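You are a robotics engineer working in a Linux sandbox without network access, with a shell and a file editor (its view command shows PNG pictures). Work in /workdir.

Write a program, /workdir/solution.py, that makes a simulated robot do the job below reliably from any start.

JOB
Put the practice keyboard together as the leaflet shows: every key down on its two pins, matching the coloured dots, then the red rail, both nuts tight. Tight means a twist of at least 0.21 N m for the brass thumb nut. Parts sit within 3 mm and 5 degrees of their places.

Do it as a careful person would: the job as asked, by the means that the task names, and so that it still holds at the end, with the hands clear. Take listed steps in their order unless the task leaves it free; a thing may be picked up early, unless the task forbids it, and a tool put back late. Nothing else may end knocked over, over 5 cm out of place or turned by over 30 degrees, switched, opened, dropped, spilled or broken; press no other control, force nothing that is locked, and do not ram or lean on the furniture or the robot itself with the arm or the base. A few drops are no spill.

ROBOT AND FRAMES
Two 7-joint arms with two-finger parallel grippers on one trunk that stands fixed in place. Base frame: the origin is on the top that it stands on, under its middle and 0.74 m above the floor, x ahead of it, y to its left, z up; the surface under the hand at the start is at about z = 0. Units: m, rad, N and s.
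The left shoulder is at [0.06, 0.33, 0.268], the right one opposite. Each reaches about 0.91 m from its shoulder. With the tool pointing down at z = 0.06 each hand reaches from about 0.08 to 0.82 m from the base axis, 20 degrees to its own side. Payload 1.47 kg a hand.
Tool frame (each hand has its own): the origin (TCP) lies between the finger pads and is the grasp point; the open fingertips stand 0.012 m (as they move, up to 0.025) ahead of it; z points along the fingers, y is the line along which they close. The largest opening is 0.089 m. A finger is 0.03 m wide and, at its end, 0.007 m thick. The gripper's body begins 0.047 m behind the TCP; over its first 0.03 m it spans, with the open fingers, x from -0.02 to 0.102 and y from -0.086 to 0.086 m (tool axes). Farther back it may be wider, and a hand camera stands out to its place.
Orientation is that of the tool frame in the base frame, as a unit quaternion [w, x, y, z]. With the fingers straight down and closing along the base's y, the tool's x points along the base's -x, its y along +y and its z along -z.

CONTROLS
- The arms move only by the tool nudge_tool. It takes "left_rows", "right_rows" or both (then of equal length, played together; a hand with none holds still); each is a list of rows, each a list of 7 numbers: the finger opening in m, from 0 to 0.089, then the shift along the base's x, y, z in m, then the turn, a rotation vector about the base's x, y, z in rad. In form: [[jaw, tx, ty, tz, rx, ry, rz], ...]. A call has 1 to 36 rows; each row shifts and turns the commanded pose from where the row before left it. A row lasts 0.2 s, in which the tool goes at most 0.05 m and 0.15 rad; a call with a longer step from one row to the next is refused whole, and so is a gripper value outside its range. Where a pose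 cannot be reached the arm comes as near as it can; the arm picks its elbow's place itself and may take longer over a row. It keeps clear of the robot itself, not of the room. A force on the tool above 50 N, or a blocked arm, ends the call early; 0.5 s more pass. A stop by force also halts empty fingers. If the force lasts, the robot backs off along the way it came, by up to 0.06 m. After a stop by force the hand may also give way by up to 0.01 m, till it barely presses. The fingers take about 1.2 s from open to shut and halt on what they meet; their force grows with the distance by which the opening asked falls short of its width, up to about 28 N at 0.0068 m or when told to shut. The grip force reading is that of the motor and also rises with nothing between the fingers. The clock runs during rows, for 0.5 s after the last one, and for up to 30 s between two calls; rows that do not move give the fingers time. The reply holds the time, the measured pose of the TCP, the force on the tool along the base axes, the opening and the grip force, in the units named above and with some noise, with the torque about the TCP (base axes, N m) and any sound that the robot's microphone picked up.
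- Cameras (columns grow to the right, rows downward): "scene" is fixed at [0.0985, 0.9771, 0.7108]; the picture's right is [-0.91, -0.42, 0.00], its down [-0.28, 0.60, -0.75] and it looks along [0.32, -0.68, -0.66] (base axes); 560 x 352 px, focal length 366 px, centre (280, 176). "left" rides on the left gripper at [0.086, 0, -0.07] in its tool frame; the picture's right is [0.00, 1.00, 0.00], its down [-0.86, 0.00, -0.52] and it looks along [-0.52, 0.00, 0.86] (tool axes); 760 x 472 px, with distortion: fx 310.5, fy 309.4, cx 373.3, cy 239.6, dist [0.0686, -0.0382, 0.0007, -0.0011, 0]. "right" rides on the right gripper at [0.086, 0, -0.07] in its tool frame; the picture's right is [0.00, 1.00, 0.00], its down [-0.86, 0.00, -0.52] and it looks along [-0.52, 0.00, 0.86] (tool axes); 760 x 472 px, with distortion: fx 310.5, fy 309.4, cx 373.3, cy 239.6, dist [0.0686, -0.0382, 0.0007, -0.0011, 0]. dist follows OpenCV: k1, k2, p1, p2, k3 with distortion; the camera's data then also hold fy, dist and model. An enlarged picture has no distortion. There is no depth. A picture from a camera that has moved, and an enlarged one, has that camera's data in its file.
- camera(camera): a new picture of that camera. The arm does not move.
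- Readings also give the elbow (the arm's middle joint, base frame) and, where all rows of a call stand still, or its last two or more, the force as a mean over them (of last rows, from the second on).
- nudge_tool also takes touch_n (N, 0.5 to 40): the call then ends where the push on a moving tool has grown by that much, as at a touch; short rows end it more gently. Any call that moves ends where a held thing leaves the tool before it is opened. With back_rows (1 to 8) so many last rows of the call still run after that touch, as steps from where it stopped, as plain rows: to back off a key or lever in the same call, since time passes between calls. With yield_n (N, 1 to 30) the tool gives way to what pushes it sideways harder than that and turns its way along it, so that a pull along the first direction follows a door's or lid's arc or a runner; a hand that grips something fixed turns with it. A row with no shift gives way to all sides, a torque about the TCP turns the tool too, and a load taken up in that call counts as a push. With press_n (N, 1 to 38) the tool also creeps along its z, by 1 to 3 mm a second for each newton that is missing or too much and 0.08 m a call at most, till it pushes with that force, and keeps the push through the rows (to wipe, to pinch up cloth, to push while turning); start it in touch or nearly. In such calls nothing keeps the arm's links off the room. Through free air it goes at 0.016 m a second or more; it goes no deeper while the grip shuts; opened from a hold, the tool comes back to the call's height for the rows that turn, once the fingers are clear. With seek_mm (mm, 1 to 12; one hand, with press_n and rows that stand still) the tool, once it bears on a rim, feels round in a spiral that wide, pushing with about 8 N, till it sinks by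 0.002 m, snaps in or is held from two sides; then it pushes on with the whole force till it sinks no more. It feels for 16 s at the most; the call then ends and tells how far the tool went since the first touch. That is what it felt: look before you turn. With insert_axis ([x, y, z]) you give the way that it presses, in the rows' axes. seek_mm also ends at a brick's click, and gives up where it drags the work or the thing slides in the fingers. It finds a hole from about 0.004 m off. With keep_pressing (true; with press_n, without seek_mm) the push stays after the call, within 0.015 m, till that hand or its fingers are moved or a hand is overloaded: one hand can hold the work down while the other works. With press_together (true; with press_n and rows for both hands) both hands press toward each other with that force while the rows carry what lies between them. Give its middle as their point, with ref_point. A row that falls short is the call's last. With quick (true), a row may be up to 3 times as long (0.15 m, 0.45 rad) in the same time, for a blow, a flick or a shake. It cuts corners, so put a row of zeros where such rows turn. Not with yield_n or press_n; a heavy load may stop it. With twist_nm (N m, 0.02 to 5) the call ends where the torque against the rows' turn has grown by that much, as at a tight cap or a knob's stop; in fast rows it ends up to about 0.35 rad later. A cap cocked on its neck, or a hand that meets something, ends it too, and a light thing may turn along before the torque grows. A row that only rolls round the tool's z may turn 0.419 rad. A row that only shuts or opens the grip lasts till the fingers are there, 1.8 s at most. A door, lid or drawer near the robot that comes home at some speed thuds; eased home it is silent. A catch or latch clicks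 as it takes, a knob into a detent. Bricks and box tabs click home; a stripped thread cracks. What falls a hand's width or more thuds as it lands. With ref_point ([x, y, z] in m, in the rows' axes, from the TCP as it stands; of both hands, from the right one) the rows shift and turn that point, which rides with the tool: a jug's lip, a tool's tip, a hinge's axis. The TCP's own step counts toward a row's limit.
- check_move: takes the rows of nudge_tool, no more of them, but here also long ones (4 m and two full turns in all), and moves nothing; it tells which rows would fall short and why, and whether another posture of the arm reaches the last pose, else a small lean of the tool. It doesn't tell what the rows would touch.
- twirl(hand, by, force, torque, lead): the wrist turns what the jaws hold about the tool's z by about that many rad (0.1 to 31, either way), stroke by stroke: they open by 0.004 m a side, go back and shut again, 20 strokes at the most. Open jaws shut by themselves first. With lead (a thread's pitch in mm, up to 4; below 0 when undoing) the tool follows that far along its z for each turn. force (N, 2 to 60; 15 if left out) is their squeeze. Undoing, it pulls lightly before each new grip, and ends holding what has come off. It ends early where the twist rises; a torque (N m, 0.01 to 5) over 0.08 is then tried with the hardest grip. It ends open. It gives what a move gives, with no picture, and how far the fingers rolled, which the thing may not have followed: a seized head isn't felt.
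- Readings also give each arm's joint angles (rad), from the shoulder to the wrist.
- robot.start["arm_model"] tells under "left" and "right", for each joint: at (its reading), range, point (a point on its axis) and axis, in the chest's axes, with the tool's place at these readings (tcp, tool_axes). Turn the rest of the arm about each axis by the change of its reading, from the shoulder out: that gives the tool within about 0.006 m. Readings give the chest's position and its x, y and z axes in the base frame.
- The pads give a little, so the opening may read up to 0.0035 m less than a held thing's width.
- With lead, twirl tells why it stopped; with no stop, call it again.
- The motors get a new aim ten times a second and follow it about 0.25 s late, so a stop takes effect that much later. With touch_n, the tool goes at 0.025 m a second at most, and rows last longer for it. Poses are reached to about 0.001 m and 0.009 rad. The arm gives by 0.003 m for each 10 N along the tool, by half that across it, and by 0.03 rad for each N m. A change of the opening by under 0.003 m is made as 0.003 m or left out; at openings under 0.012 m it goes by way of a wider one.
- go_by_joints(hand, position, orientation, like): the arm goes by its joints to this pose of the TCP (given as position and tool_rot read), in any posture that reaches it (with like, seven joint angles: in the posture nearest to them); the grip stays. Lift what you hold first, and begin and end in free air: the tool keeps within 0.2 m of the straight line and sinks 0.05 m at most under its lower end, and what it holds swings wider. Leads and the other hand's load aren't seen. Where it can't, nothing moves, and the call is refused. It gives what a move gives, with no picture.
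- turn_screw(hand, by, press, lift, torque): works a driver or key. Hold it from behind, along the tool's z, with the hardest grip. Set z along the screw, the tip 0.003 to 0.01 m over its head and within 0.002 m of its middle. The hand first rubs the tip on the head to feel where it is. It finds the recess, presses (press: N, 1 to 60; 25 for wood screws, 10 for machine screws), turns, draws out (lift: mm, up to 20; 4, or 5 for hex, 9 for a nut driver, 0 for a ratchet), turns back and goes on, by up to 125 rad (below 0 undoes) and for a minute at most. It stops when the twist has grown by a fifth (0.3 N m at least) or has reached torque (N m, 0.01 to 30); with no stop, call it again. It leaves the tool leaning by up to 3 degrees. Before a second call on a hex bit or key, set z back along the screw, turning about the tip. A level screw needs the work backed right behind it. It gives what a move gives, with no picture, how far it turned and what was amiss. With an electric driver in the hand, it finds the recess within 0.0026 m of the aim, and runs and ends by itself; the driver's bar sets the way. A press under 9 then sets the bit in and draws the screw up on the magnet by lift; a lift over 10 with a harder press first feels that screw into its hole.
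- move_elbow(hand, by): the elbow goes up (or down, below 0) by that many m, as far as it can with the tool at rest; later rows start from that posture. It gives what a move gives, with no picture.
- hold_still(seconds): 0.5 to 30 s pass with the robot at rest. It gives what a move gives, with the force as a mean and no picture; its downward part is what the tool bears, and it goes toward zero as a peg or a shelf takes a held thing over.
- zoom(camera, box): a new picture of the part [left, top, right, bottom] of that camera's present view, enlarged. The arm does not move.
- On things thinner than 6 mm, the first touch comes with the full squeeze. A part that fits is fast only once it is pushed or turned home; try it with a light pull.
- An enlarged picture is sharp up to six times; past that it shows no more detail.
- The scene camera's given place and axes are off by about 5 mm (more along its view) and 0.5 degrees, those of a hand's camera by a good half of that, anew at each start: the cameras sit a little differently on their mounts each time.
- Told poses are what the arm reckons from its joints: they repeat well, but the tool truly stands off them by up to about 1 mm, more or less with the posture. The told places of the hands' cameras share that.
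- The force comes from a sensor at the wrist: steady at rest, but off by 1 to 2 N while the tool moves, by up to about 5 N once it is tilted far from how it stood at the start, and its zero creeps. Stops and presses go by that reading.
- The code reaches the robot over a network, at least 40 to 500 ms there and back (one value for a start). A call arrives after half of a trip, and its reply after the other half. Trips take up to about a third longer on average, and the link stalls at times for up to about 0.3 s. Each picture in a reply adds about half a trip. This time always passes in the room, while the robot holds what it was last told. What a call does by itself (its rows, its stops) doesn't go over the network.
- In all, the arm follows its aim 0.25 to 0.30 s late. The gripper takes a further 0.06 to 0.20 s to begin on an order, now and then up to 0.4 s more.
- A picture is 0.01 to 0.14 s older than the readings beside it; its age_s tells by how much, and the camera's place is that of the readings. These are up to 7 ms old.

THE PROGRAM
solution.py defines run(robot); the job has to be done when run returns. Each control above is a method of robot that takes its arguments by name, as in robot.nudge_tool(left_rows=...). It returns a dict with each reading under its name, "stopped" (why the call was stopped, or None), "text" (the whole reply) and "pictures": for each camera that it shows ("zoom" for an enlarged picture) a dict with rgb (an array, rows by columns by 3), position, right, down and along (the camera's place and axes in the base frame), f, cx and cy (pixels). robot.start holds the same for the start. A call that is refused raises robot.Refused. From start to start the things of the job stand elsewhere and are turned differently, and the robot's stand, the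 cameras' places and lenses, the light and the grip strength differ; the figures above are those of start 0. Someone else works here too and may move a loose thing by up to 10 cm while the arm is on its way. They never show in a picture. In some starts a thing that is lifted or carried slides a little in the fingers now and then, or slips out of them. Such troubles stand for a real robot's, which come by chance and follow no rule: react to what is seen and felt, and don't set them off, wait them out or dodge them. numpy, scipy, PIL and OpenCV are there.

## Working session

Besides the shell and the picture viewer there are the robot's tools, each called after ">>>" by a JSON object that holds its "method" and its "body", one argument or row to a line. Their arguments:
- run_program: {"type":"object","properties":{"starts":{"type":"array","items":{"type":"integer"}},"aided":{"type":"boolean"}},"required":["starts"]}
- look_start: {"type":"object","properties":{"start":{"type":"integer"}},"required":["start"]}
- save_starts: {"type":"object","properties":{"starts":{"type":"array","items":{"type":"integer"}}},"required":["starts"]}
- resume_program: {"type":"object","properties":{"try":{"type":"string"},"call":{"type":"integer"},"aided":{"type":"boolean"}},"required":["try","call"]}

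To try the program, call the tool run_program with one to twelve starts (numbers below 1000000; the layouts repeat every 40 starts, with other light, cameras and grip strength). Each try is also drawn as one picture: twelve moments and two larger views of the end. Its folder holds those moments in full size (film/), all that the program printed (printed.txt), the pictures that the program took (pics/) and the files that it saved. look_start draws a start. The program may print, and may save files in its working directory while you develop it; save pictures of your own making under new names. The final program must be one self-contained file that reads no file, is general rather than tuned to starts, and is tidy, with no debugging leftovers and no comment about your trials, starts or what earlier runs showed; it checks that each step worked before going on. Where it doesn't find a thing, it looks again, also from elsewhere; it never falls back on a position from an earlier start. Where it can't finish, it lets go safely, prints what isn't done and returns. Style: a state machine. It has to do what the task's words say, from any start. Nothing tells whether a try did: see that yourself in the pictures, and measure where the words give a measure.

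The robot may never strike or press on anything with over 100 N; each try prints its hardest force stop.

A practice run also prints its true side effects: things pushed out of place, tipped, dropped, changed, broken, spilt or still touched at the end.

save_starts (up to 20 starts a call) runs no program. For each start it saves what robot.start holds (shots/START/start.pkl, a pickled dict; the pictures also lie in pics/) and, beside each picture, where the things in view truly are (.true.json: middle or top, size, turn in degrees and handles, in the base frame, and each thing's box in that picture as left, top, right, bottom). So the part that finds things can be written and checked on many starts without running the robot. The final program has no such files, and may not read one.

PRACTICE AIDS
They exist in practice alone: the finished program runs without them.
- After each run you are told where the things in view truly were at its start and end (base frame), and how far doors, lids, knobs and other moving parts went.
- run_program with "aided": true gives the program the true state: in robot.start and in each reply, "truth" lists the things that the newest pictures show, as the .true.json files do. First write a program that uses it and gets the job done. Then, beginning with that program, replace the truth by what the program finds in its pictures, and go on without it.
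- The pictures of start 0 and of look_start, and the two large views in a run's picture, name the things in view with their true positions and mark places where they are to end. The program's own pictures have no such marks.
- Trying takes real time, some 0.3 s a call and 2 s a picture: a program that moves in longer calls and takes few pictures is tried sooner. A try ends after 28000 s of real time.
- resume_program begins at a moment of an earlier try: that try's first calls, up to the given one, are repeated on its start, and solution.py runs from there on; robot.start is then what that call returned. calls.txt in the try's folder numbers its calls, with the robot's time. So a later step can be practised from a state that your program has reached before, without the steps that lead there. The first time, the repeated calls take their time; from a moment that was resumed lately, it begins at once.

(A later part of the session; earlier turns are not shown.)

```bash
cd /workdir && cat src/c_vision.py
```

```text
# ---------------------------------------------------------------- seeing

def colour_features(rgb):
    rgb = rgb + 4
    return np.stack([rgb.mean(-1), np.log(rgb[..., 0] / rgb[..., 1]), np.log(rgb[..., 1] / rgb[..., 2])], -1)


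def likeness(features, ranges):
    """1 for colours within a material's ranges, fading to 0 outside them."""
    excess = np.maximum(np.maximum(ranges[..., 0] - features, features - ranges[..., 1]), 0)
    return np.exp(-((excess / (18, 0.07, 0.07)) ** 2).sum(-1))


def hidden(points, eye, boxes):
    """Which points have one of the boxes between themselves and the eye."""
    out = np.zeros(len(points), bool)
    ray = eye - points
    ray[np.abs(ray) < 1e-9] = 1e-9
    for low, high in boxes:
        a, b = (low + 0.3 * MM - points) / ray, (high - 0.3 * MM - points) / ray
        enter, leave = np.minimum(a, b).max(1), np.maximum(a, b).min(1)
        out |= (enter < leave) & (leave > 0) & (enter < 1)
    return out


class View:
    """One picture of a hand camera."""

    def __init__(self, picture, hand, opening, mount_error):
        self.hand = hand
        self.rgb = cv2.GaussianBlur(np.asarray(picture["rgb"], np.float32), (0, 0), 0.6)
        self.focal = np.array([picture["f"], picture.get("fy", picture["f"])], float)
        self.centre = np.array([picture["cx"], picture["cy"]], float)
        self.distortion = np.array(picture.get("dist", np.zeros(5)), float)
        self.told = np.eye(4)
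        axes = np.array([picture["right"], picture["down"], picture["along"]], float).T
        self.told[:3, :3] = Rotation.from_matrix(axes).as_matrix()
        self.told[:3, 3] = picture["position"]
        self.camera = self.told @ twist(mount_error)
        self.clear = self._clear_of_fingers(opening)
        self._likeness = {}

    def pixels(self, points):
        """Where points, given in the camera's frame, lie in the picture."""
        depth = np.maximum(points[..., 2], 1e-3)
        x, y = np.clip(points[..., 0] / depth, -1.7, 1.7), np.clip(points[..., 1] / depth, -1.1, 1.1)
        k1, k2, p1, p2, k3 = self.distortion
        r2 = np.minimum(x * x + y * y, 2.6)
        gain = 1 + r2 * (k1 + r2 * (k2 + r2 * k3))
        bent = np.stack([x * gain + 2 * p1 * x * y + p2 * (r2 + 2 * x * x),
                         y * gain + p1 * (r2 + 2 * y * y) + 2 * p2 * x * y], -1)
        return bent * self.focal + self.centre

    def _clear_of_fingers(self, opening):
        clear = np.ones(self.rgb.shape[:2], np.uint8)
        to_camera = inverse(self.camera) @ self.hand
        inner, tip = opening / 2 / MM, -fingertip(opening) / MM
        finger = grid((-17, 17), (inner + 0.5, inner + 10), tip - 2) + grid((-17, 17), (inner + 0.5, inner + 18), 25)
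        link = grid((-19, 19), (inner + 2, inner + 25), 12) + grid((-19, 19), (min(inner + 2, 22), 62), 50)
        for side, corners in itertools.product((1, -1), (finger, link)):
            outline = self.pixels(apply(to_camera, np.array(corners) * (MM, side * MM, MM)))
            cv2.fillConvexPoly(clear, cv2.convexHull(outline.astype(np.int32)), 0)
        clear[:3], clear[-3:], clear[:, :3], clear[:, -3:] = 0, 0, 0, 0
        return clear.astype(bool)

    def cells(self, pixels):
        rows, columns = self.clear.shape
        return (np.clip(np.rint(pixels[..., 1]).astype(int), 0, rows - 1),
                np.clip(np.rint(pixels[..., 0]).astype(int), 0, columns - 1))

    def shows(self, pixels):
        return self.clear[self.cells(pixels)]

    def colours(self, pixels):
        where = [pixels[..., 1], pixels[..., 0]]
        return np.stack([ndimage.map_coordinates(self.rgb[..., k], where, order=1, mode="nearest") for k in range(3)], -1)

    def like(self, name, glare=False):
        """Each pixel's likeness to a material."""
        if (name, glare) not in self._likeness:
            ranges = np.array(with_glare(MATERIALS[name]) if glare else MATERIALS[name], np.float32)
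            self._likeness[name, glare] = likeness(colour_features(self.rgb), ranges)
        return self._likeness[name, glare]

    def material(self, name, points, glare=False):
        """For points in the base frame: their likeness to a material, and whether they are in view."""
        cells = self.cells(self.pixels(apply(inverse(self.camera), points)))
        return self.like(name, glare)[cells], self.clear[cells]

    def shows_table(self, points):
        """For points on the table: whether the picture shows its bare top there, and whether they are in view."""
        cells, brightness = self.cells(self.pixels(apply(inverse(self.camera), points))), self.rgb.mean(-1)
        grey = (self.like("table")[cells] > 0.5) & self.clear[cells]
        return grey & (brightness[cells] < 1.3 * np.median(np.r_[brightness[cells][grey], 255])), self.clear[cells]


class Remainder:
    """What a picture shows beyond the known scenery, which is given as rows of a point and a material."""

    def __init__(self, view, scenery):
        self.view = view
        points = apply(inverse(view.camera), scenery[:, :3])
        far_first = np.argsort(-points[:, 2])
        coarse = tuple(index // 4 for index in view.cells(view.pixels(points[far_first])))
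        drawn = np.full((*np.array(view.clear.shape) // 4 + 1, 2), (9, MATERIAL_NAMES.index("any")), np.float32)
        drawn[coarse] = np.c_[points[:, 2], scenery[:, 3]][far_first]
        gap, nearest = ndimage.distance_transform_edt(drawn[..., 0] == 9, return_indices=True)
        drawn[gap < 2] = drawn[tuple(nearest)][gap < 2]
        depth, material = drawn[tuple(np.indices(view.clear.shape) // 4)].transpose(2, 0, 1)
        self.depth = ndimage.maximum_filter(depth, 5)

        # White and black are told from the grey table by how they stand out from it.
        brightness, grey = view.rgb.mean(-1), view.like("table")
        table = ((material == MATERIAL_NAMES.index("table")) & (grey > 0.5) & view.clear)[::8, ::8]
        level = np.where(table, brightness[::8, ::8], np.median(np.r_[brightness[::8, ::8][table], 255]))
        contrast = brightness / cv2.resize(ndimage.median_filter(level, 11), brightness.shape[::-1])
        light, dark = np.clip((contrast - 1.08) / 0.14, 0, 1), np.clip((0.62 - contrast) / 0.14, 0, 1)
        self.likeness = {"table": grey * (1 - light) * (1 - dark), "white": view.like("white", True) * light,
                         "black": np.maximum(view.like("black"), grey * dark),
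                         "brass": np.maximum(view.like("shaded brass"), view.like("glint")),
                         "rail": np.maximum(view.like("shaded rail"), 0.85 * view.like("rail", True))}
        self.explained = np.full(material.shape, 0.5)
        for index in np.unique(material):
            there = ndimage.maximum_filter(material == index, 3)
            self.explained = np.maximum(self.explained, self.like(int(index)) * there)

    def like(self, index):
        name = MATERIAL_NAMES[index]
        if name not in self.likeness:
            self.likeness[name] = np.maximum(self.view.like(name), 0.7 * self.view.like(name, True))
        return self.likeness[name]

    def gain(self, index, points):
        """For points: how much better a material suits their pixels than the scenery does, and whether they show."""
        points = apply(inverse(self.view.camera), points)
        cells = self.view.cells(self.view.pixels(points))
        shown = self.view.clear[cells] & (points[..., 2] < self.depth[cells] + 0.008)
        return (self.like(index)[cells] - self.explained[cells]) * shown, shown


def edge_candidates(view, shape, relative, reach, screens):
    """Looks across a shape's outlines for colour steps.

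    `relative` takes the shape into the camera's frame; `screens` are (shape, pose in the
    camera's frame) of things that may hide it. Returns the visible rim rows, their pixels
    and outward directions, and for each the three best steps' offsets and strengths.
    """
    rim, eye = shape.rim, inverse(relative)[:3, 3]
    rim = rim[(unit(eye - rim[:, :3]) * rim[:, 6:9]).sum(1) > 0.1]
    rim = rim[~hidden(rim[:, :3], eye, shape.boxes)]
    for screen, where in screens:
        to_screen = inverse(where)
        rim = rim[~hidden(apply(to_screen @ relative, rim[:, :3]), to_screen[:3, 3], screen.boxes)]
    points = apply(relative, rim[:, :3])
    at = view.pixels(points)
    along = view.pixels(apply(relative, rim[:, :3] + MM * rim[:, 3:6])) - at
    inward = view.pixels(apply(relative, rim[:, :3] + MM * np.cross(rim[:, 6:9], rim[:, 3:6]))) - at
    across = unit(along)[:, ::-1] * (1, -1)
    depth = (inward * across).sum(1)
    across *= -np.sign(depth)[:, None]
    keep = view.shows(at) & view.shows(at + 2 * across) & (np.abs(depth) * rim[:, 10] / MM > 2.4)
    rim, at, along, across, points = rim[keep], at[keep], along[keep], across[keep], points[keep]
    if not len(rim):
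        return rim, at, across, np.zeros((0, 3)), np.zeros((0, 3))

    limit = np.maximum(reach * view.focal[0] / points[:, 2], 1.5)
    offsets = np.arange(-int(2 * limit.max()) - 6, int(2 * limit.max()) + 7) / 2
    line = at[:, None] + offsets[:, None] * across[:, None]
    profile = np.mean([view.colours(line + shift * along[:, None]) for shift in (-0.6, 0, 0.6)], 0)
    step = np.linalg.norm(profile[:, 6:-2] - profile[:, 2:-6], axis=-1)
    level = (profile[:, 6:-2] + profile[:, 2:-6]).mean(-1) / 2 + 25
    inside = likeness(colour_features(profile[:, :-8]), RIM_RANGES[rim[:, 9].astype(int)][:, None])
    before, here, after = step[:, :-2], step[:, 1:-1], step[:, 2:]
    place = offsets[5:-5] + 0.25 * (before - after) / np.minimum(before - 2 * here + after, -1e-6)
    strength = np.clip((here / level[:, 1:-1] - 0.06) / 0.3, 0, 1) * (0.1 + 0.9 * inside[:, 1:-1])
    strength *= (here >= before) & (here > after) & (np.abs(place) <= limit[:, None])
    best = np.argsort(-strength, 1)[:, :3]
    return rim, at, across, np.take_along_axis(place, best, 1), np.take_along_axis(strength, best, 1)


def align(views, shape, relatives, spread, reach, screens=()):
    """Finds the parameters that lay a shape's outlines on the pictures' edges.

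    `relatives(parameters)` gives the shape's pose in each view's camera frame, and `spread`
    how far each parameter is expected to lie from zero. Blur and shadow may swell each
    material's outline a little. Returns the parameters and, for the points of the upper
    outlines that were in view, whether each met an edge and whether it runs crosswise.
    """
    size, materials = len(spread), np.unique(shape.rim[:, 9])
    spread = np.r_[spread, np.full(len(materials), 0.25 * MM)]
    values = np.zeros(len(spread))
    for window in (reach, 0.6 * reach, min(0.35 * reach, 1.5 * MM), 1.0 * MM):
        values[size:] = 0
        now = relatives(values[:size])
        nudged = [relatives(values[:size] + 1e-5 * axis) for axis in np.eye(size)]
        found = []
        for k, view in enumerate(views):
            others = [(screen, inverse(view.camera) @ where) for screen, where in screens]
            rim, at, across, place, strength = edge_candidates(view, shape, now[k], window, others)
            slopes = [((view.pixels(apply(other[k], rim[:, :3])) - at) * across).sum(1) / 1e-5 for other in nudged]
            scale = view.focal[0] / apply(now[k], rim[:, :3])[:, 2]
            slopes += [scale * (rim[:, 9] == material) for material in materials]
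            upper = rim[:, 6:9] @ (view.camera @ now[k])[2, :3] > 0.6
            found.append((np.array(slopes).T, place, strength, scale, upper, np.abs(rim[:, 3]) < 0.7))
        slopes, place, strength, scale, upper, crosswise = (np.concatenate(column) for column in zip(*found))
        if upper.sum() < 8:
            return values[:size], np.zeros(1, bool), np.ones(1, bool)
        change = np.zeros(len(spread))
        for narrowing in (0.7, 0.7, 0.55, 0.45, 0.35, 0.35):
            width = np.maximum(narrowing * window * scale, 0.55)[:, None]
            miss = place - (slopes @ change)[:, None]
            vote = strength * np.exp(-0.5 * (miss / width) ** 2)
            vote /= vote.sum(1, keepdims=True) + 0.15
            vote *= np.where(upper, 1.0, 0.3)[:, None]
            normal = (slopes.T * vote.sum(1)) @ slopes + np.diag(spread ** -2.0)
            change = np.linalg.solve(normal, slopes.T @ (vote * place).sum(1) - values / spread ** 2)
        values = values + change
    near = np.abs(place - (slopes @ change)[:, None]) < np.maximum(0.45 * MM * scale, 0.9)[:, None]
    return values[:size], (near & (strength > 0.2)).any(1)[upper], crosswise[upper]


@dataclass(eq=False)
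class Sighting:
    kind: str
    pose: np.ndarray
    share: float = 0.0      # of the outline points in view, those that met an edge
    ends: float = 0.0       # the same for the outlines that run crosswise
    count: int = 0          # outline points in view
    colour: float = 0.0     # how well the colours agree
    astray: bool = False    # toppled, or lying on something

    @property
    def merit(self):
        return self.share * self.colour * self.count

    @property
    def middle(self):
        return apply(self.pose, SHAPES[self.kind].middle)


LYING = (0.01, 0.01, 0.0003, 0.002, 0.002, 0.08)    # spread of a thing flat on the table


def colour_match(view, shape, poses, least_shown, glare=False):
    """How well a shape's colour marks agree with the picture, for each of many poses."""
    score, shown, total = np.ones(len(poses)), 0, 0
    for points, normal, material, expected in shape.marks:
        if poses[0][2, :3] @ normal < 0.6:
            continue
        placed = np.einsum("nij,pj->npi", poses[:, :3, :3], points) + poses[:, None, :3, 3]
        like, seen = view.material(material, placed, glare and expected)
        agreement = (((like if expected else 1 - like) * seen).sum(1) + 0.07) / (seen.sum(1) + 0.1)
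        score *= agreement if expected else 0.4 + 0.6 * agreement
        if expected:
            shown, total = shown + seen.sum(1), total + len(points)
    return score * (shown >= least_shown * total)


def refit(view, kind, guess, spread=LYING, reach=4 * MM, screens=(), glare=True):
    """Fits a part, starting from a guess of its pose in the base frame."""
    shape, start = SHAPES[kind], inverse(view.camera) @ guess
    values, met, crosswise = align([view], shape, lambda six: [start @ twist(six)], spread, reach, screens)
    fitted = guess @ twist(values)
    colour = colour_match(view, shape, fitted[None], 0.3, glare)[0]
    return Sighting(kind, fitted, met.mean(), met[crosswise].sum() / max(crosswise.sum(), 1), len(met), colour)


def search(view, kind, guess, offsets, spread, screens=(), enough=0.8):
    """Fits a part from a guess, and from guesses beside it if that does not fit well."""
    best = refit(view, kind, guess, spread, screens=screens)
    if min(best.share, best.ends + 0.2) < enough:
        tries = [refit(view, kind, guess @ offset, spread, screens=screens) for offset in offsets]
        other = max(tries, key=lambda seen: (seen.share + seen.ends) * (seen.count > 0.6 * best.count))
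        other = refit(view, kind, other.pose, spread, screens=screens)
        best = other if other.share + other.ends > best.share + best.ends + 0.2 else best
    return best


def rough_poses(view, kind, centre, radius, resting, most):
    """The best few poses, by colour alone, of a part that lies within `radius` of `centre`."""
    shape = SHAPES[kind]
    marks = [m for m in shape.marks if m[3] and resting[2, :3] @ m[1] > 0.6]
    points, _, material, _ = marks[0]
    anchor = apply(resting, points.mean(0))
    steps = np.arange(-radius, radius, 2.5 * MM)
    cells = np.stack(np.meshgrid(centre[0] + steps, centre[1] + steps, anchor[2]), -1)[:, :, 0]
    like, seen = view.material(material, cells)
    like = cv2.blur((like * seen).astype(np.float32), (3, 3))
    cells = cells[like > 0.62]
    yaws = np.arange(0, 2 * np.pi, 0.03) if kind != "nut" else np.zeros(1)
    turns = np.array([pose(yaw=yaw) @ pose(-anchor) @ resting for yaw in yaws])
    probes = [(apply(resting, p[k]) - anchor, m) for p, _, m, _ in marks[::-1] for k in (-1, 0, len(p) // 2)][:7]
    cell, turn = (index.ravel() for index in np.indices((len(cells), len(yaws))))
    misses = np.zeros(len(cell))
    for offset, name in probes:
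        turned = np.c_[offset[0] * np.cos(yaws) - offset[1] * np.sin(yaws),
                       offset[0] * np.sin(yaws) + offset[1] * np.cos(yaws), np.full(len(yaws), offset[2])]
        like, seen = view.material(name, cells[cell] + turned[turn])
        misses += np.where(seen, 1 - like, 0.3)
        cell, turn, misses = cell[misses < 1.3], turn[misses < 1.3], misses[misses < 1.3]
    best = np.argsort(misses)[:60000]
    poses = turns[turn[best]]
    if not len(poses):
        return []
    poses[:, :3, 3] += cells[cell[best]]
    scores, out = colour_match(view, shape, poses, 0.7), []
    while len(out) < most and scores.max() > 0.3:
        out.append(poses[scores.argmax()])
        off = apply(inverse(out[-1]), poses[:, :3, 3])
        parallel = poses[:, :3, 0] @ out[-1][:3, 0] > 0.9
        scores[parallel & (np.abs(off[:, 0]) < 0.03) & (np.linalg.norm(off[:, 1:], axis=1) < 0.012)] = 0
    return out


def detect(view, kind, centre=None, radius=0.5):
    """All parts of one kind that the picture shows lying on the table, the surest first."""
    centre = view.camera[:2, 3] if centre is None else centre
    most = {"black": 14, "nut": 8}.get(kind, 4)
    out = []
    for guess in rough_poses(view, kind, centre, radius, np.eye(4), most):
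        seen = refit(view, kind, guess, reach=7 * MM, glare=False)
        out.append(refit(view, kind, flat(seen.pose), reach=3 * MM, glare=False))
    return sorted(out, key=lambda seen: -seen.merit)


def evidence(remainders, skin, poses, strictness=1.0):
    """For each of many poses: how much of a part's skin shows what nothing else explains, and how much could."""
    gained, possible = np.zeros(len(poses)), np.full(len(poses), 1e-6)
    for index in np.unique(skin[:, 6]):
        patch, turns = skin[skin[:, 6] == index], poses[:, :3, :3].transpose(0, 2, 1)
        points, normals = patch[:, :3] @ turns + poses[:, None, :3, 3], patch[:, 3:6] @ turns
        for remainder in remainders:
            facing = np.maximum((unit(remainder.view.camera[:3, 3] - points) * normals).sum(-1), 0)
            gain, shown = remainder.gain(int(index), points)
            gained += (facing * np.maximum(gain, -strictness)).sum(1)
            possible += (facing * shown).sum(1) / 2
    return gained, possible


def find_anyhow(remainders, kind, points):
    """The pose, any way up and through some of these points, in which a part best explains some remainders.

    The sighting's colour is the share of the part that the pictures bear out, less if its
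    surroundings look the same; its count is that area.
    """
    shape, chance = SHAPES[kind], np.random.default_rng(0)
    materials = shape.skin[:, 6].astype(int)
    main = np.flatnonzero(np.bincount(materials) > 0.08 * len(materials))
    gain, shown = np.sum([np.max([each.gain(index, points) for index in main], 0) for each in remainders], 0)
    points = points[gain > 0.2 * np.maximum(shown, 2)]
    if len(points) < 3:
        return Sighting(kind, np.eye(4))
    rarity = np.bincount(materials)[materials] ** -0.4     # small features tell most about the way it lies
    skin = chance.choice(shape.skin, 400, p=rarity / rarity.sum())
    skin[:, :3] -= shape.middle
    size = np.ptp(shape.corners, axis=0)

    def best_of(poses, strictness=1.0):
        return poses[evidence(remainders, skin, np.array(poses), strictness)[0].argmax()]

    def polish(best, scales, strictness=1.0):
        for scale in scales:
            steps = chance.normal(size=(160, 6)) * (chance.random((160, 6)) < 0.5) * scale
            poses = best @ twists(steps * (0.05 * size[0], 0.003, 0.003, 0.25, 0.006 / size[0], 0.006 / size[0]))
            lowest = (poses[:, 2, :3] @ skin[:, :3].T).min(1) + poses[:, 2, 3]
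            poses[:, 2, 3] -= lowest * (lowest < 0.012)     # it rests on the table, unless it lies on something
            best = best_of(poses, strictness)
        return best

    a, b = points[chance.integers(len(points), size=(2, 8000))]
    x, y, z = (b - a).T
    angles = np.c_[np.arctan2(y, x), np.arctan2(-z, np.hypot(x, y)), chance.uniform(0, 2 * np.pi, len(a))]
    poses = twists(np.c_[a, Rotation.from_euler("ZYX", angles).as_rotvec()])
    scores, starts = evidence(remainders, skin[:60], poses, 0.1)[0], []
    for _ in range(4):
        starts.append(poses[scores.argmax()])
        scores[np.linalg.norm(a - starts[-1][:3, 3], axis=1) < 0.04] = -np.inf
    axis = best_of([polish(start, (2, 2, 1.5, 1.5, 1), 0.2) for start in starts], 0.4)
    turned = [axis @ pose(yaw=yaw, roll=roll) for yaw, roll, _ in grid((0, np.pi), np.arange(4) * np.pi / 2, 0)]
    if kind == "nut":
        tilts = grid(np.arange(6) * np.pi / 3, (0.7, np.pi / 2), 0) + grid(0, (0, np.pi), 0)
        turned = [pose(axis[:3, 3], *angles) for angles in tilts]
    best = best_of([polish(start, (1.5, 1, 1, 0.7, 0.5, 0.3), 0.7) for start in turned])
    best = polish(best, (0.7, 0.5, 0.3, 0.2, 0.15))
    beside = [pose(apply(pose(yaw=heading(best)), offset)) @ best
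              for offset in grid((-size[0] - 0.008, size[0] + 0.008), 0, 0) + grid(0, (-0.035, 0.035), 0)]
    gained, possible = evidence(remainders, skin, np.array([best, *beside]))
    share = (gained[0] - 1.5 * np.maximum(gained[1:], 0).mean()) / possible[0]
    area = gained[0] * len(shape.skin) / len(skin)
    if kind == "rail" and best[2, 2] < 0:
        best = best @ pose(roll=np.pi)
    if kind == "nut":
        best = pose(best[:3, 3], np.arctan2(best[1, 2], best[0, 2]), np.arccos(np.clip(best[2, 2], -1, 1)))
    return Sighting(kind, best @ pose(-shape.middle), count=area, colour=share, astray=True)


def find_mount_error(views, frames):
    """How a camera truly sits on its hand, from the frame's pose as each of its views showed it.

    Returns that error, the frame's pose, and the share of its outlines that then fit.
    """
    shape = SHAPES["frame"]
    spread = np.array([0.003] * 3 + [0.006] * 3 + [0.01, 0.01, 0.0005, 0.001, 0.001, 0.03])
    points = shape.rim[::20, :3]
    shown = [view.pixels(apply(inverse(view.camera) @ frame, points)) for view, frame in zip(views, frames)]

    def relatives(values):
        return [inverse(view.told @ twist(values[:6])) @ flat(frames[0]) @ twist(values[6:]) for view in views]

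    def misses(values):
        off = [(view.pixels(apply(relative, points)) - at)[view.shows(at)].ravel()
               for view, relative, at in zip(views, relatives(values), shown)]
        return np.concatenate([*off, values / spread])

    rough = least_squares(misses, np.zeros(12), x_scale=spread, loss="soft_l1").x
    change, met, _ = align(views, shape, lambda values: relatives(rough + values), spread, 3 * MM)
    values = rough + change
    return values[:6], flat(frames[0]) @ twist(values[6:]), met.mean()
```

```bash
cd /workdir && cat src/b_shapes.py
```

```text
# ---------------------------------------------------------------- the parts' shapes

# Ranges of brightness, log(red / green) and log(green / blue).
MATERIALS = {
    "white": ((105, 300), (-0.06, 0.10), (-0.05, 0.17)),
    "wood": ((55, 300), (0.02, 0.30), (0.20, 0.72)),
    "brown": ((15, 170), (0.25, 0.7), (0.0, 0.7)),
    "black": ((0, 62), (-0.2, 0.2), (-0.2, 0.2)),
    "lead": ((15, 125), (-0.3, 0.12), (-0.3, 0.2)),
    "table": ((40, 300), (-0.16, 0.05), (-0.16, 0.10)),
    "brass": ((45, 240), (0.10, 0.45), (0.62, 2.2)),
    "shaded brass": ((30, 300), (0.0, 0.62), (0.6, 9)),
    "glint": ((190, 300), (-0.03, 0.2), (0.15, 9)),
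    "rail": ((45, 200), (0.68, 1.5), (-0.05, 0.36)),
    "shaded rail": ((20, 200), (0.62, 2.5), (-0.1, 0.4)),
    "green felt": ((25, 190), (-1.1, -0.36), (0.18, 0.7)),
    "red felt": ((45, 200), (0.72, 1.7), (-0.15, 0.3)),
    "red": ((60, 200), (0.85, 1.9), (-0.1, 0.4)),
    "orange": ((80, 230), (0.30, 0.72), (0.75, 2.4)),
    "yellow": ((90, 240), (-0.05, 0.20), (0.95, 3.5)),
    "green": ((65, 210), (-1.4, -0.5), (0.55, 1.4)),
    "cyan": ((80, 240), (-2.5, -0.5), (-0.2, 0.15)),
    "blue": ((55, 210), (-0.8, -0.15), (-1.2, -0.5)),
    "purple": ((65, 230), (0.45, 1.2), (-1.4, -0.55)),
    "pink": ((110, 250), (0.22, 0.58), (-0.34, -0.05)),
    "any": ((0, 300), (-9, 9), (-9, 9)),
}
MATERIAL_NAMES = list(MATERIALS)


def with_glare(ranges):
    """A material's ranges, widened for the paler and brighter look that glare gives it."""
    (dark, bright), *tints = ranges
    return [(dark, 1.5 * bright)] + [(min(low, 0.45 * low), max(high, 0.45 * high)) for low, high in tints]


RIM_RANGES = np.array([with_glare(ranges) for ranges in MATERIALS.values()], float)
UP = (0, 0, 1)


class Shape:
    """A rigid part, given in mm: outlines of its faces, colour marks and solid boxes."""

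    def __init__(self):
        self.rim = np.zeros((0, 11))    # point, tangent, face normal, material, face breadth
        self.marks = []                 # (points, face normal, material, expected or not)
        self.boxes = []                 # (low corner, high corner)
        self.skin = np.zeros((0, 7))    # all over the boxes: point, normal, material
        self.corners = np.zeros((0, 3))     # a few points along the boxes' edges

    def _add_rim(self, points, tangents, normal, material, breadth):
        rows = np.zeros((len(points), 11))
        rows[:, :3], rows[:, 3:6], rows[:, 6:9] = points * MM, tangents, normal
        rows[:, 9], rows[:, 10] = MATERIAL_NAMES.index(material), breadth * MM
        self.rim = np.vstack([self.rim, rows])

    def face(self, corners, material, breadth, skip=()):
        """A flat face; its corners run anticlockwise as seen from outside."""
        corners = np.array(corners, float)
        following = np.roll(corners, -1, 0)
        normal = unit(np.cross(corners, following).sum(0))
        for side, (a, b) in enumerate(zip(corners, following)):
            length = np.linalg.norm(b - a)
            if length < 3 or side in skip:
                continue
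            count = int(max(3, length / 5))
            margin = min(0.35, 2.5 / length)
            share = np.linspace(margin, 1 - margin, count)[:, None]
            self._add_rim(a + share * (b - a), unit(b - a), normal, material, breadth)

    def top(self, x0, x1, y0, y1, z, material, skip=()):
        corners = [(x0, y0, z), (x1, y0, z), (x1, y1, z), (x0, y1, z)]
        self.face(corners, material, min(x1 - x0, y1 - y0), skip)

    def flank(self, x0, x1, y, z0, z1, side, material):
        """An upright face that looks along +y (side 1) or -y (side -1)."""
        corners = [(x0, y, z0), (x0, y, z1), (x1, y, z1), (x1, y, z0)]
        self.face(corners[::side], material, z1 - z0)

    def disc(self, x, y, z, radius, material, count=16):
        angle = np.arange(count) * 2 * np.pi / count
        ring = np.c_[np.cos(angle), np.sin(angle), 0 * angle]
        self._add_rim((x, y, z) + radius * ring, np.cross(UP, ring), UP, material, 2 * radius)

    def mark(self, points, material, expected=True, normal=UP):
        points = np.array(points, float).reshape(-1, 3) * MM
        self.marks.append((points, np.array(normal, float), material, expected))

    def box(self, x0, x1, y0, y1, z0, z1, material):
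        low, high = np.array([x0, y0, z0]) * MM, np.array([x1, y1, z1]) * MM
        self.boxes.append((low, high))
        self.corners = np.vstack([self.corners, np.array(grid(np.linspace(x0, x1, 5), (y0, y1), (z0, z1))) * MM])
        steps = [np.linspace(a, b, int((b - a) / 0.0025) + 2) for a, b in zip(low, high)]
        for axis, (end, way) in itertools.product(range(3), ((0, -1), (-1, 1))):
            points = grid(*(values[end] if k == axis else values for k, values in enumerate(steps)))
            rest = np.r_[way * np.eye(3)[axis], MATERIAL_NAMES.index(material)]
            self.skin = np.vstack([self.skin, np.c_[points, np.tile(rest, (len(points), 1))]])
        outside = self.skin[:, :3] + 0.5 * MM * self.skin[:, 3:6]
        self.skin = self.skin[~np.any([within(outside, *box) for box in self.boxes], 0)]

    def cylinder(self, radius, z0, z1, bare_from, material):
        """An upright cylinder; its lower and upper faces are covered inside the two radii `bare_from`."""
        for long, short in ((1, 0.3), (0.71, 0.71), (0.3, 1)):
            self.boxes.append(MM * np.array([(-long * radius, -short * radius, z0), (long * radius, short * radius, z1)]))
        self.corners = np.vstack([self.corners, MM * ring(radius, z0), MM * ring(radius, z1)])
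        count = 4 * int(radius)
        rows = [np.c_[MM * ring(radius, z, count), ring(1, 0, count)] for z in np.arange(z0 + 1, z1, 2)]
        for z, way, inner in zip((z0, z1), (-1, 1), bare_from):
            rows += [(x * MM, y * MM, z * MM, 0, 0, way) for x, y, _ in grid(*[np.arange(-20, 21, 1.8)] * 2, 0)
                     if inner < np.hypot(x, y) < radius]
        rows = np.vstack(rows)
        self.skin = np.vstack([self.skin, np.c_[rows, np.full(len(rows), MATERIAL_NAMES.index(material))]])

    def paint(self, x0, x1, y0, y1, z0, z1, material):
        chosen = within(self.skin[:, :3] / MM, (x0, y0, z0), (x1, y1, z1))
        self.skin[chosen, 6] = MATERIAL_NAMES.index(material)

    def roof(self, where):
        """Points all over the upper side of the shape at a pose."""
        return apply(where, self.skin[self.skin[:, 3:6] @ where[2, :3] > 0.3, :3])

    @property
    def middle(self):
        return (self.corners.min(0) + self.corners.max(0)) / 2


def within(points, low, high):
    return ((points >= low) & (points <= high)).all(-1)


def grid(xs, ys, zs):
    return list(itertools.product(np.atleast_1d(xs), np.atleast_1d(ys), np.atleast_1d(zs)))


def ring(radius, z, count=8, centre=(0, 0)):
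    angle = np.arange(count) * 2 * np.pi / count
    return np.c_[centre[0] + radius * np.cos(angle), centre[1] + radius * np.sin(angle), np.full(count, z)]


# The frame, in mm: x from its front to its back, y to the left, z up from the table.
NOTES = ["C", "D", "E", "F", "G", "A", "B", "top C"]
COLOURS = ["red", "orange", "yellow", "green", "cyan", "blue", "purple", "pink"]
HEAD_Y = 82.25 - 23.5 * np.arange(8)
LANE_Y = np.r_[94 - 14.1 * (np.arange(5) + 0.5), 23.5 - 94 / 7 * (np.arange(7) + 0.5), -82.25]
WHITE_Y, BLACK_Y = LANE_Y[[0, 2, 4, 5, 7, 9, 11, 12]], LANE_Y[[1, 3, 6, 8, 10]]
WHITE_WIDTH = [12.9] * 3 + [12.23] * 4 + [22.3]
BLACK_WIDTH = 11.8
DOTS_X, WHITE_FRONT_X, BLACK_FRONT_X, WHITE_PIN_X, BLACK_PIN_X = -139.6, -104.2, -58.2, 16.9, 33.9
FELT_Z, FRONT_TIP_Z, PIN_TIP_Z, CHEEK_Z = 30.0, 38.7, 61.5, 57.0
PIN_TIPS = MM * np.array(grid(WHITE_FRONT_X, HEAD_Y, FRONT_TIP_Z) + grid(BLACK_FRONT_X, BLACK_Y, FRONT_TIP_Z)
                         + grid(WHITE_PIN_X, WHITE_Y, PIN_TIP_Z) + grid(BLACK_PIN_X, BLACK_Y, PIN_TIP_Z))
STUD_X, STUD_Y, STUD_TIP_Z = 82.0, 105.0, 83.0
WHEEL_RADIUS = 13.7


def dots_shape():
    """The row of coloured dots, which stays in sight when the keys are in."""
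    shape = Shape()
    for y, colour in zip(HEAD_Y, COLOURS):
        shape.disc(DOTS_X, y, 35.3, 6.5, colour)
        shape.mark(ring(2.5, 35.3, 4, (DOTS_X, y)), colour)
    shape.mark(grid(DOTS_X, HEAD_Y[1:] + 11.75, 35), "white", expected=False)
    return shape


def frame_shape():
    shape = dots_shape()
    for x, ys in ((WHITE_FRONT_X, HEAD_Y), (BLACK_FRONT_X, BLACK_Y)):
        for y in ys:
            shape.disc(x, y, 19.3, 8.8, "green felt", 12)
    for x, ys in ((WHITE_PIN_X, WHITE_Y), (BLACK_PIN_X, BLACK_Y)):
        for y in ys:
            shape.disc(x, y, 29.5, 5.1, "red felt", 8)
    shape.box(-147, -132, -96, 96, 0, 35, "brown")
    shape.box(-132, 114, -96, 96, 0, 16, "brown")
    shape.box(7, 43, -96, 96, 16, 27, "any")
    shape.box(114, 136, -96, 96, 0, FELT_Z, "green felt")
    for y in (-STUD_Y, STUD_Y):
        shape.box(STUD_X - 3, STUD_X + 3, y - 3, y + 3, CHEEK_Z, STUD_TIP_Z, "any")
    for y0, y1 in ((96, 113), (-113, -96)):
        shape.box(-150, -60, y0, y1, 0, 46, "brown")
        shape.box(-60, 150, y0, y1, 0, CHEEK_Z, "brown")
    shape.paint(-146, -133, -96, 96, 34, 36, "any")
    return shape


def key_tail(shape, x0, x1, half):
    """The bare wooden tail with the balance slot, which is a key's origin."""
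    shape.top(x0, x1 - 0.3, 0.15 - half, half - 0.15, 20, "wood", skip=(3,))
    shape.top(-3.3, 3.3, -2.3, 2.3, 20, "any")
    shape.mark(grid(np.linspace(10, x1 - 5, 8), (-2.5, 2.5), 20), "wood")
    shape.mark(grid(x1 + 16, 0, 20), "wood", expected=False)
    shape.box(x0, x1, -half, half, 0, 20, "wood")
    for x in (x1 - 11, x1 - 25):
        shape.paint(x - 3, x + 3, -20, 20, 7, 13, "lead")
    shape.paint(-3, 3, -2.2, 2.2, -1, 21, "black")


def white_key_shape(index):
    shape = Shape()
    half, mid = WHITE_WIDTH[index] / 2, HEAD_Y[index] - WHITE_Y[index]
    low, high = mid - 11.15, mid + 11.15
    outline = [(-145, low), (-97, low), (-97, -half), (-10, -half), (-10, half), (-97, half), (-97, high), (-145, high)]
    shape.face([(x, y, 22) for x, y in outline], "white", 2 * half)
    shape.disc(-131, mid, 22, 7.3, COLOURS[index])
    shape.mark(ring(3, 22, 4, (-131, mid)), COLOURS[index])
    shape.mark(grid(np.linspace(-92, -15, 6), (3.5 - half, half - 3.5), 22), "white")
    key_tail(shape, -10, 125, half)
    for side, y in ((1, high), (-1, low)):
        shape.flank(-97, 125, side * half, 0, 20, side, "wood")
        shape.flank(-145, -97, y, 0, 20, side, "wood")
    shape.box(-145, -97, low, high, 0, 22, "wood")
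    shape.box(-97, -10, -half, half, 0, 22, "wood")
    shape.paint(-146, -10, -20, 20, 20.5, 23, "white")
    shape.paint(-137.5, -124.5, mid - 6.5, mid + 6.5, 21, 23, COLOURS[index])
    return shape


def black_key_shape():
    shape = Shape()
    half, crown = BLACK_WIDTH / 2, 5
    shape.top(-106, -27, -crown, crown, 34, "black")
    shape.mark(grid(np.linspace(-101, -32, 6), (-2, 2), 34), "black")
    key_tail(shape, -27, 108, half)
    for side in (1, -1):
        slope = [(-111, side * crown, 20), (-106, side * crown, 34), (-27, side * crown, 34), (-27, side * crown, 20)]
        shape.face(slope[::side], "black", 14)
        shape.flank(-111, 108, side * half, 0, 20, side, "wood")
    shape.box(-111, -27, -half, half, 0, 20, "wood")
    shape.box(-107, -27, -crown, crown, 20, 34, "black")
    return shape


def rail_shape():
    shape = Shape()
    shape.top(-113, 113, -11, 11, 14, "rail")
    shape.mark(grid(np.linspace(-95, 95, 9), (-7, 7), 14), "rail")
    for end in (-1, 1):
        shape.mark(grid(109 * end, (-7, 7), 14), "rail")
    shape.mark(grid((-122, 122), 0, 14), "rail", expected=False)
    shape.mark(grid((-60, 0, 60), (-26, 26), 14), "rail", expected=False)
    for side in (1, -1):
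        shape.disc(side * STUD_Y, 0, 14, 3.7, "any")
        shape.flank(-113, 113, side * 11, 0, 14, side, "rail")
    shape.box(-113, 113, -11, 11, 0, 14, "rail")
    for x in (-STUD_Y, STUD_Y):
        shape.paint(x - 3.2, x + 3.2, -3, 3, -1, 15, "black")
    return shape


def nut_shape():
    """A knurled wheel that stands on a hub."""
    shape = Shape()
    shape.disc(0, 0, 16, WHEEL_RADIUS, "brass", 32)
    shape.disc(0, 0, 16, 3.1, "any", 12)
    shape.mark(ring(9, 16), "brass")
    shape.mark(ring(27, 16), "brass", expected=False)
    shape.mark([(0, 0, 16)], "brass", expected=False)
    shape.cylinder(WHEEL_RADIUS, 6, 16, (7, 3), "brass")
    shape.cylinder(7, 0, 6, (3, 7), "brass")
    return shape


SHAPES = {note: white_key_shape(i) for i, note in enumerate(NOTES)}
SHAPES.update(black=black_key_shape(), rail=rail_shape(), nut=nut_shape(), frame=frame_shape(), dots=dots_shape())
```

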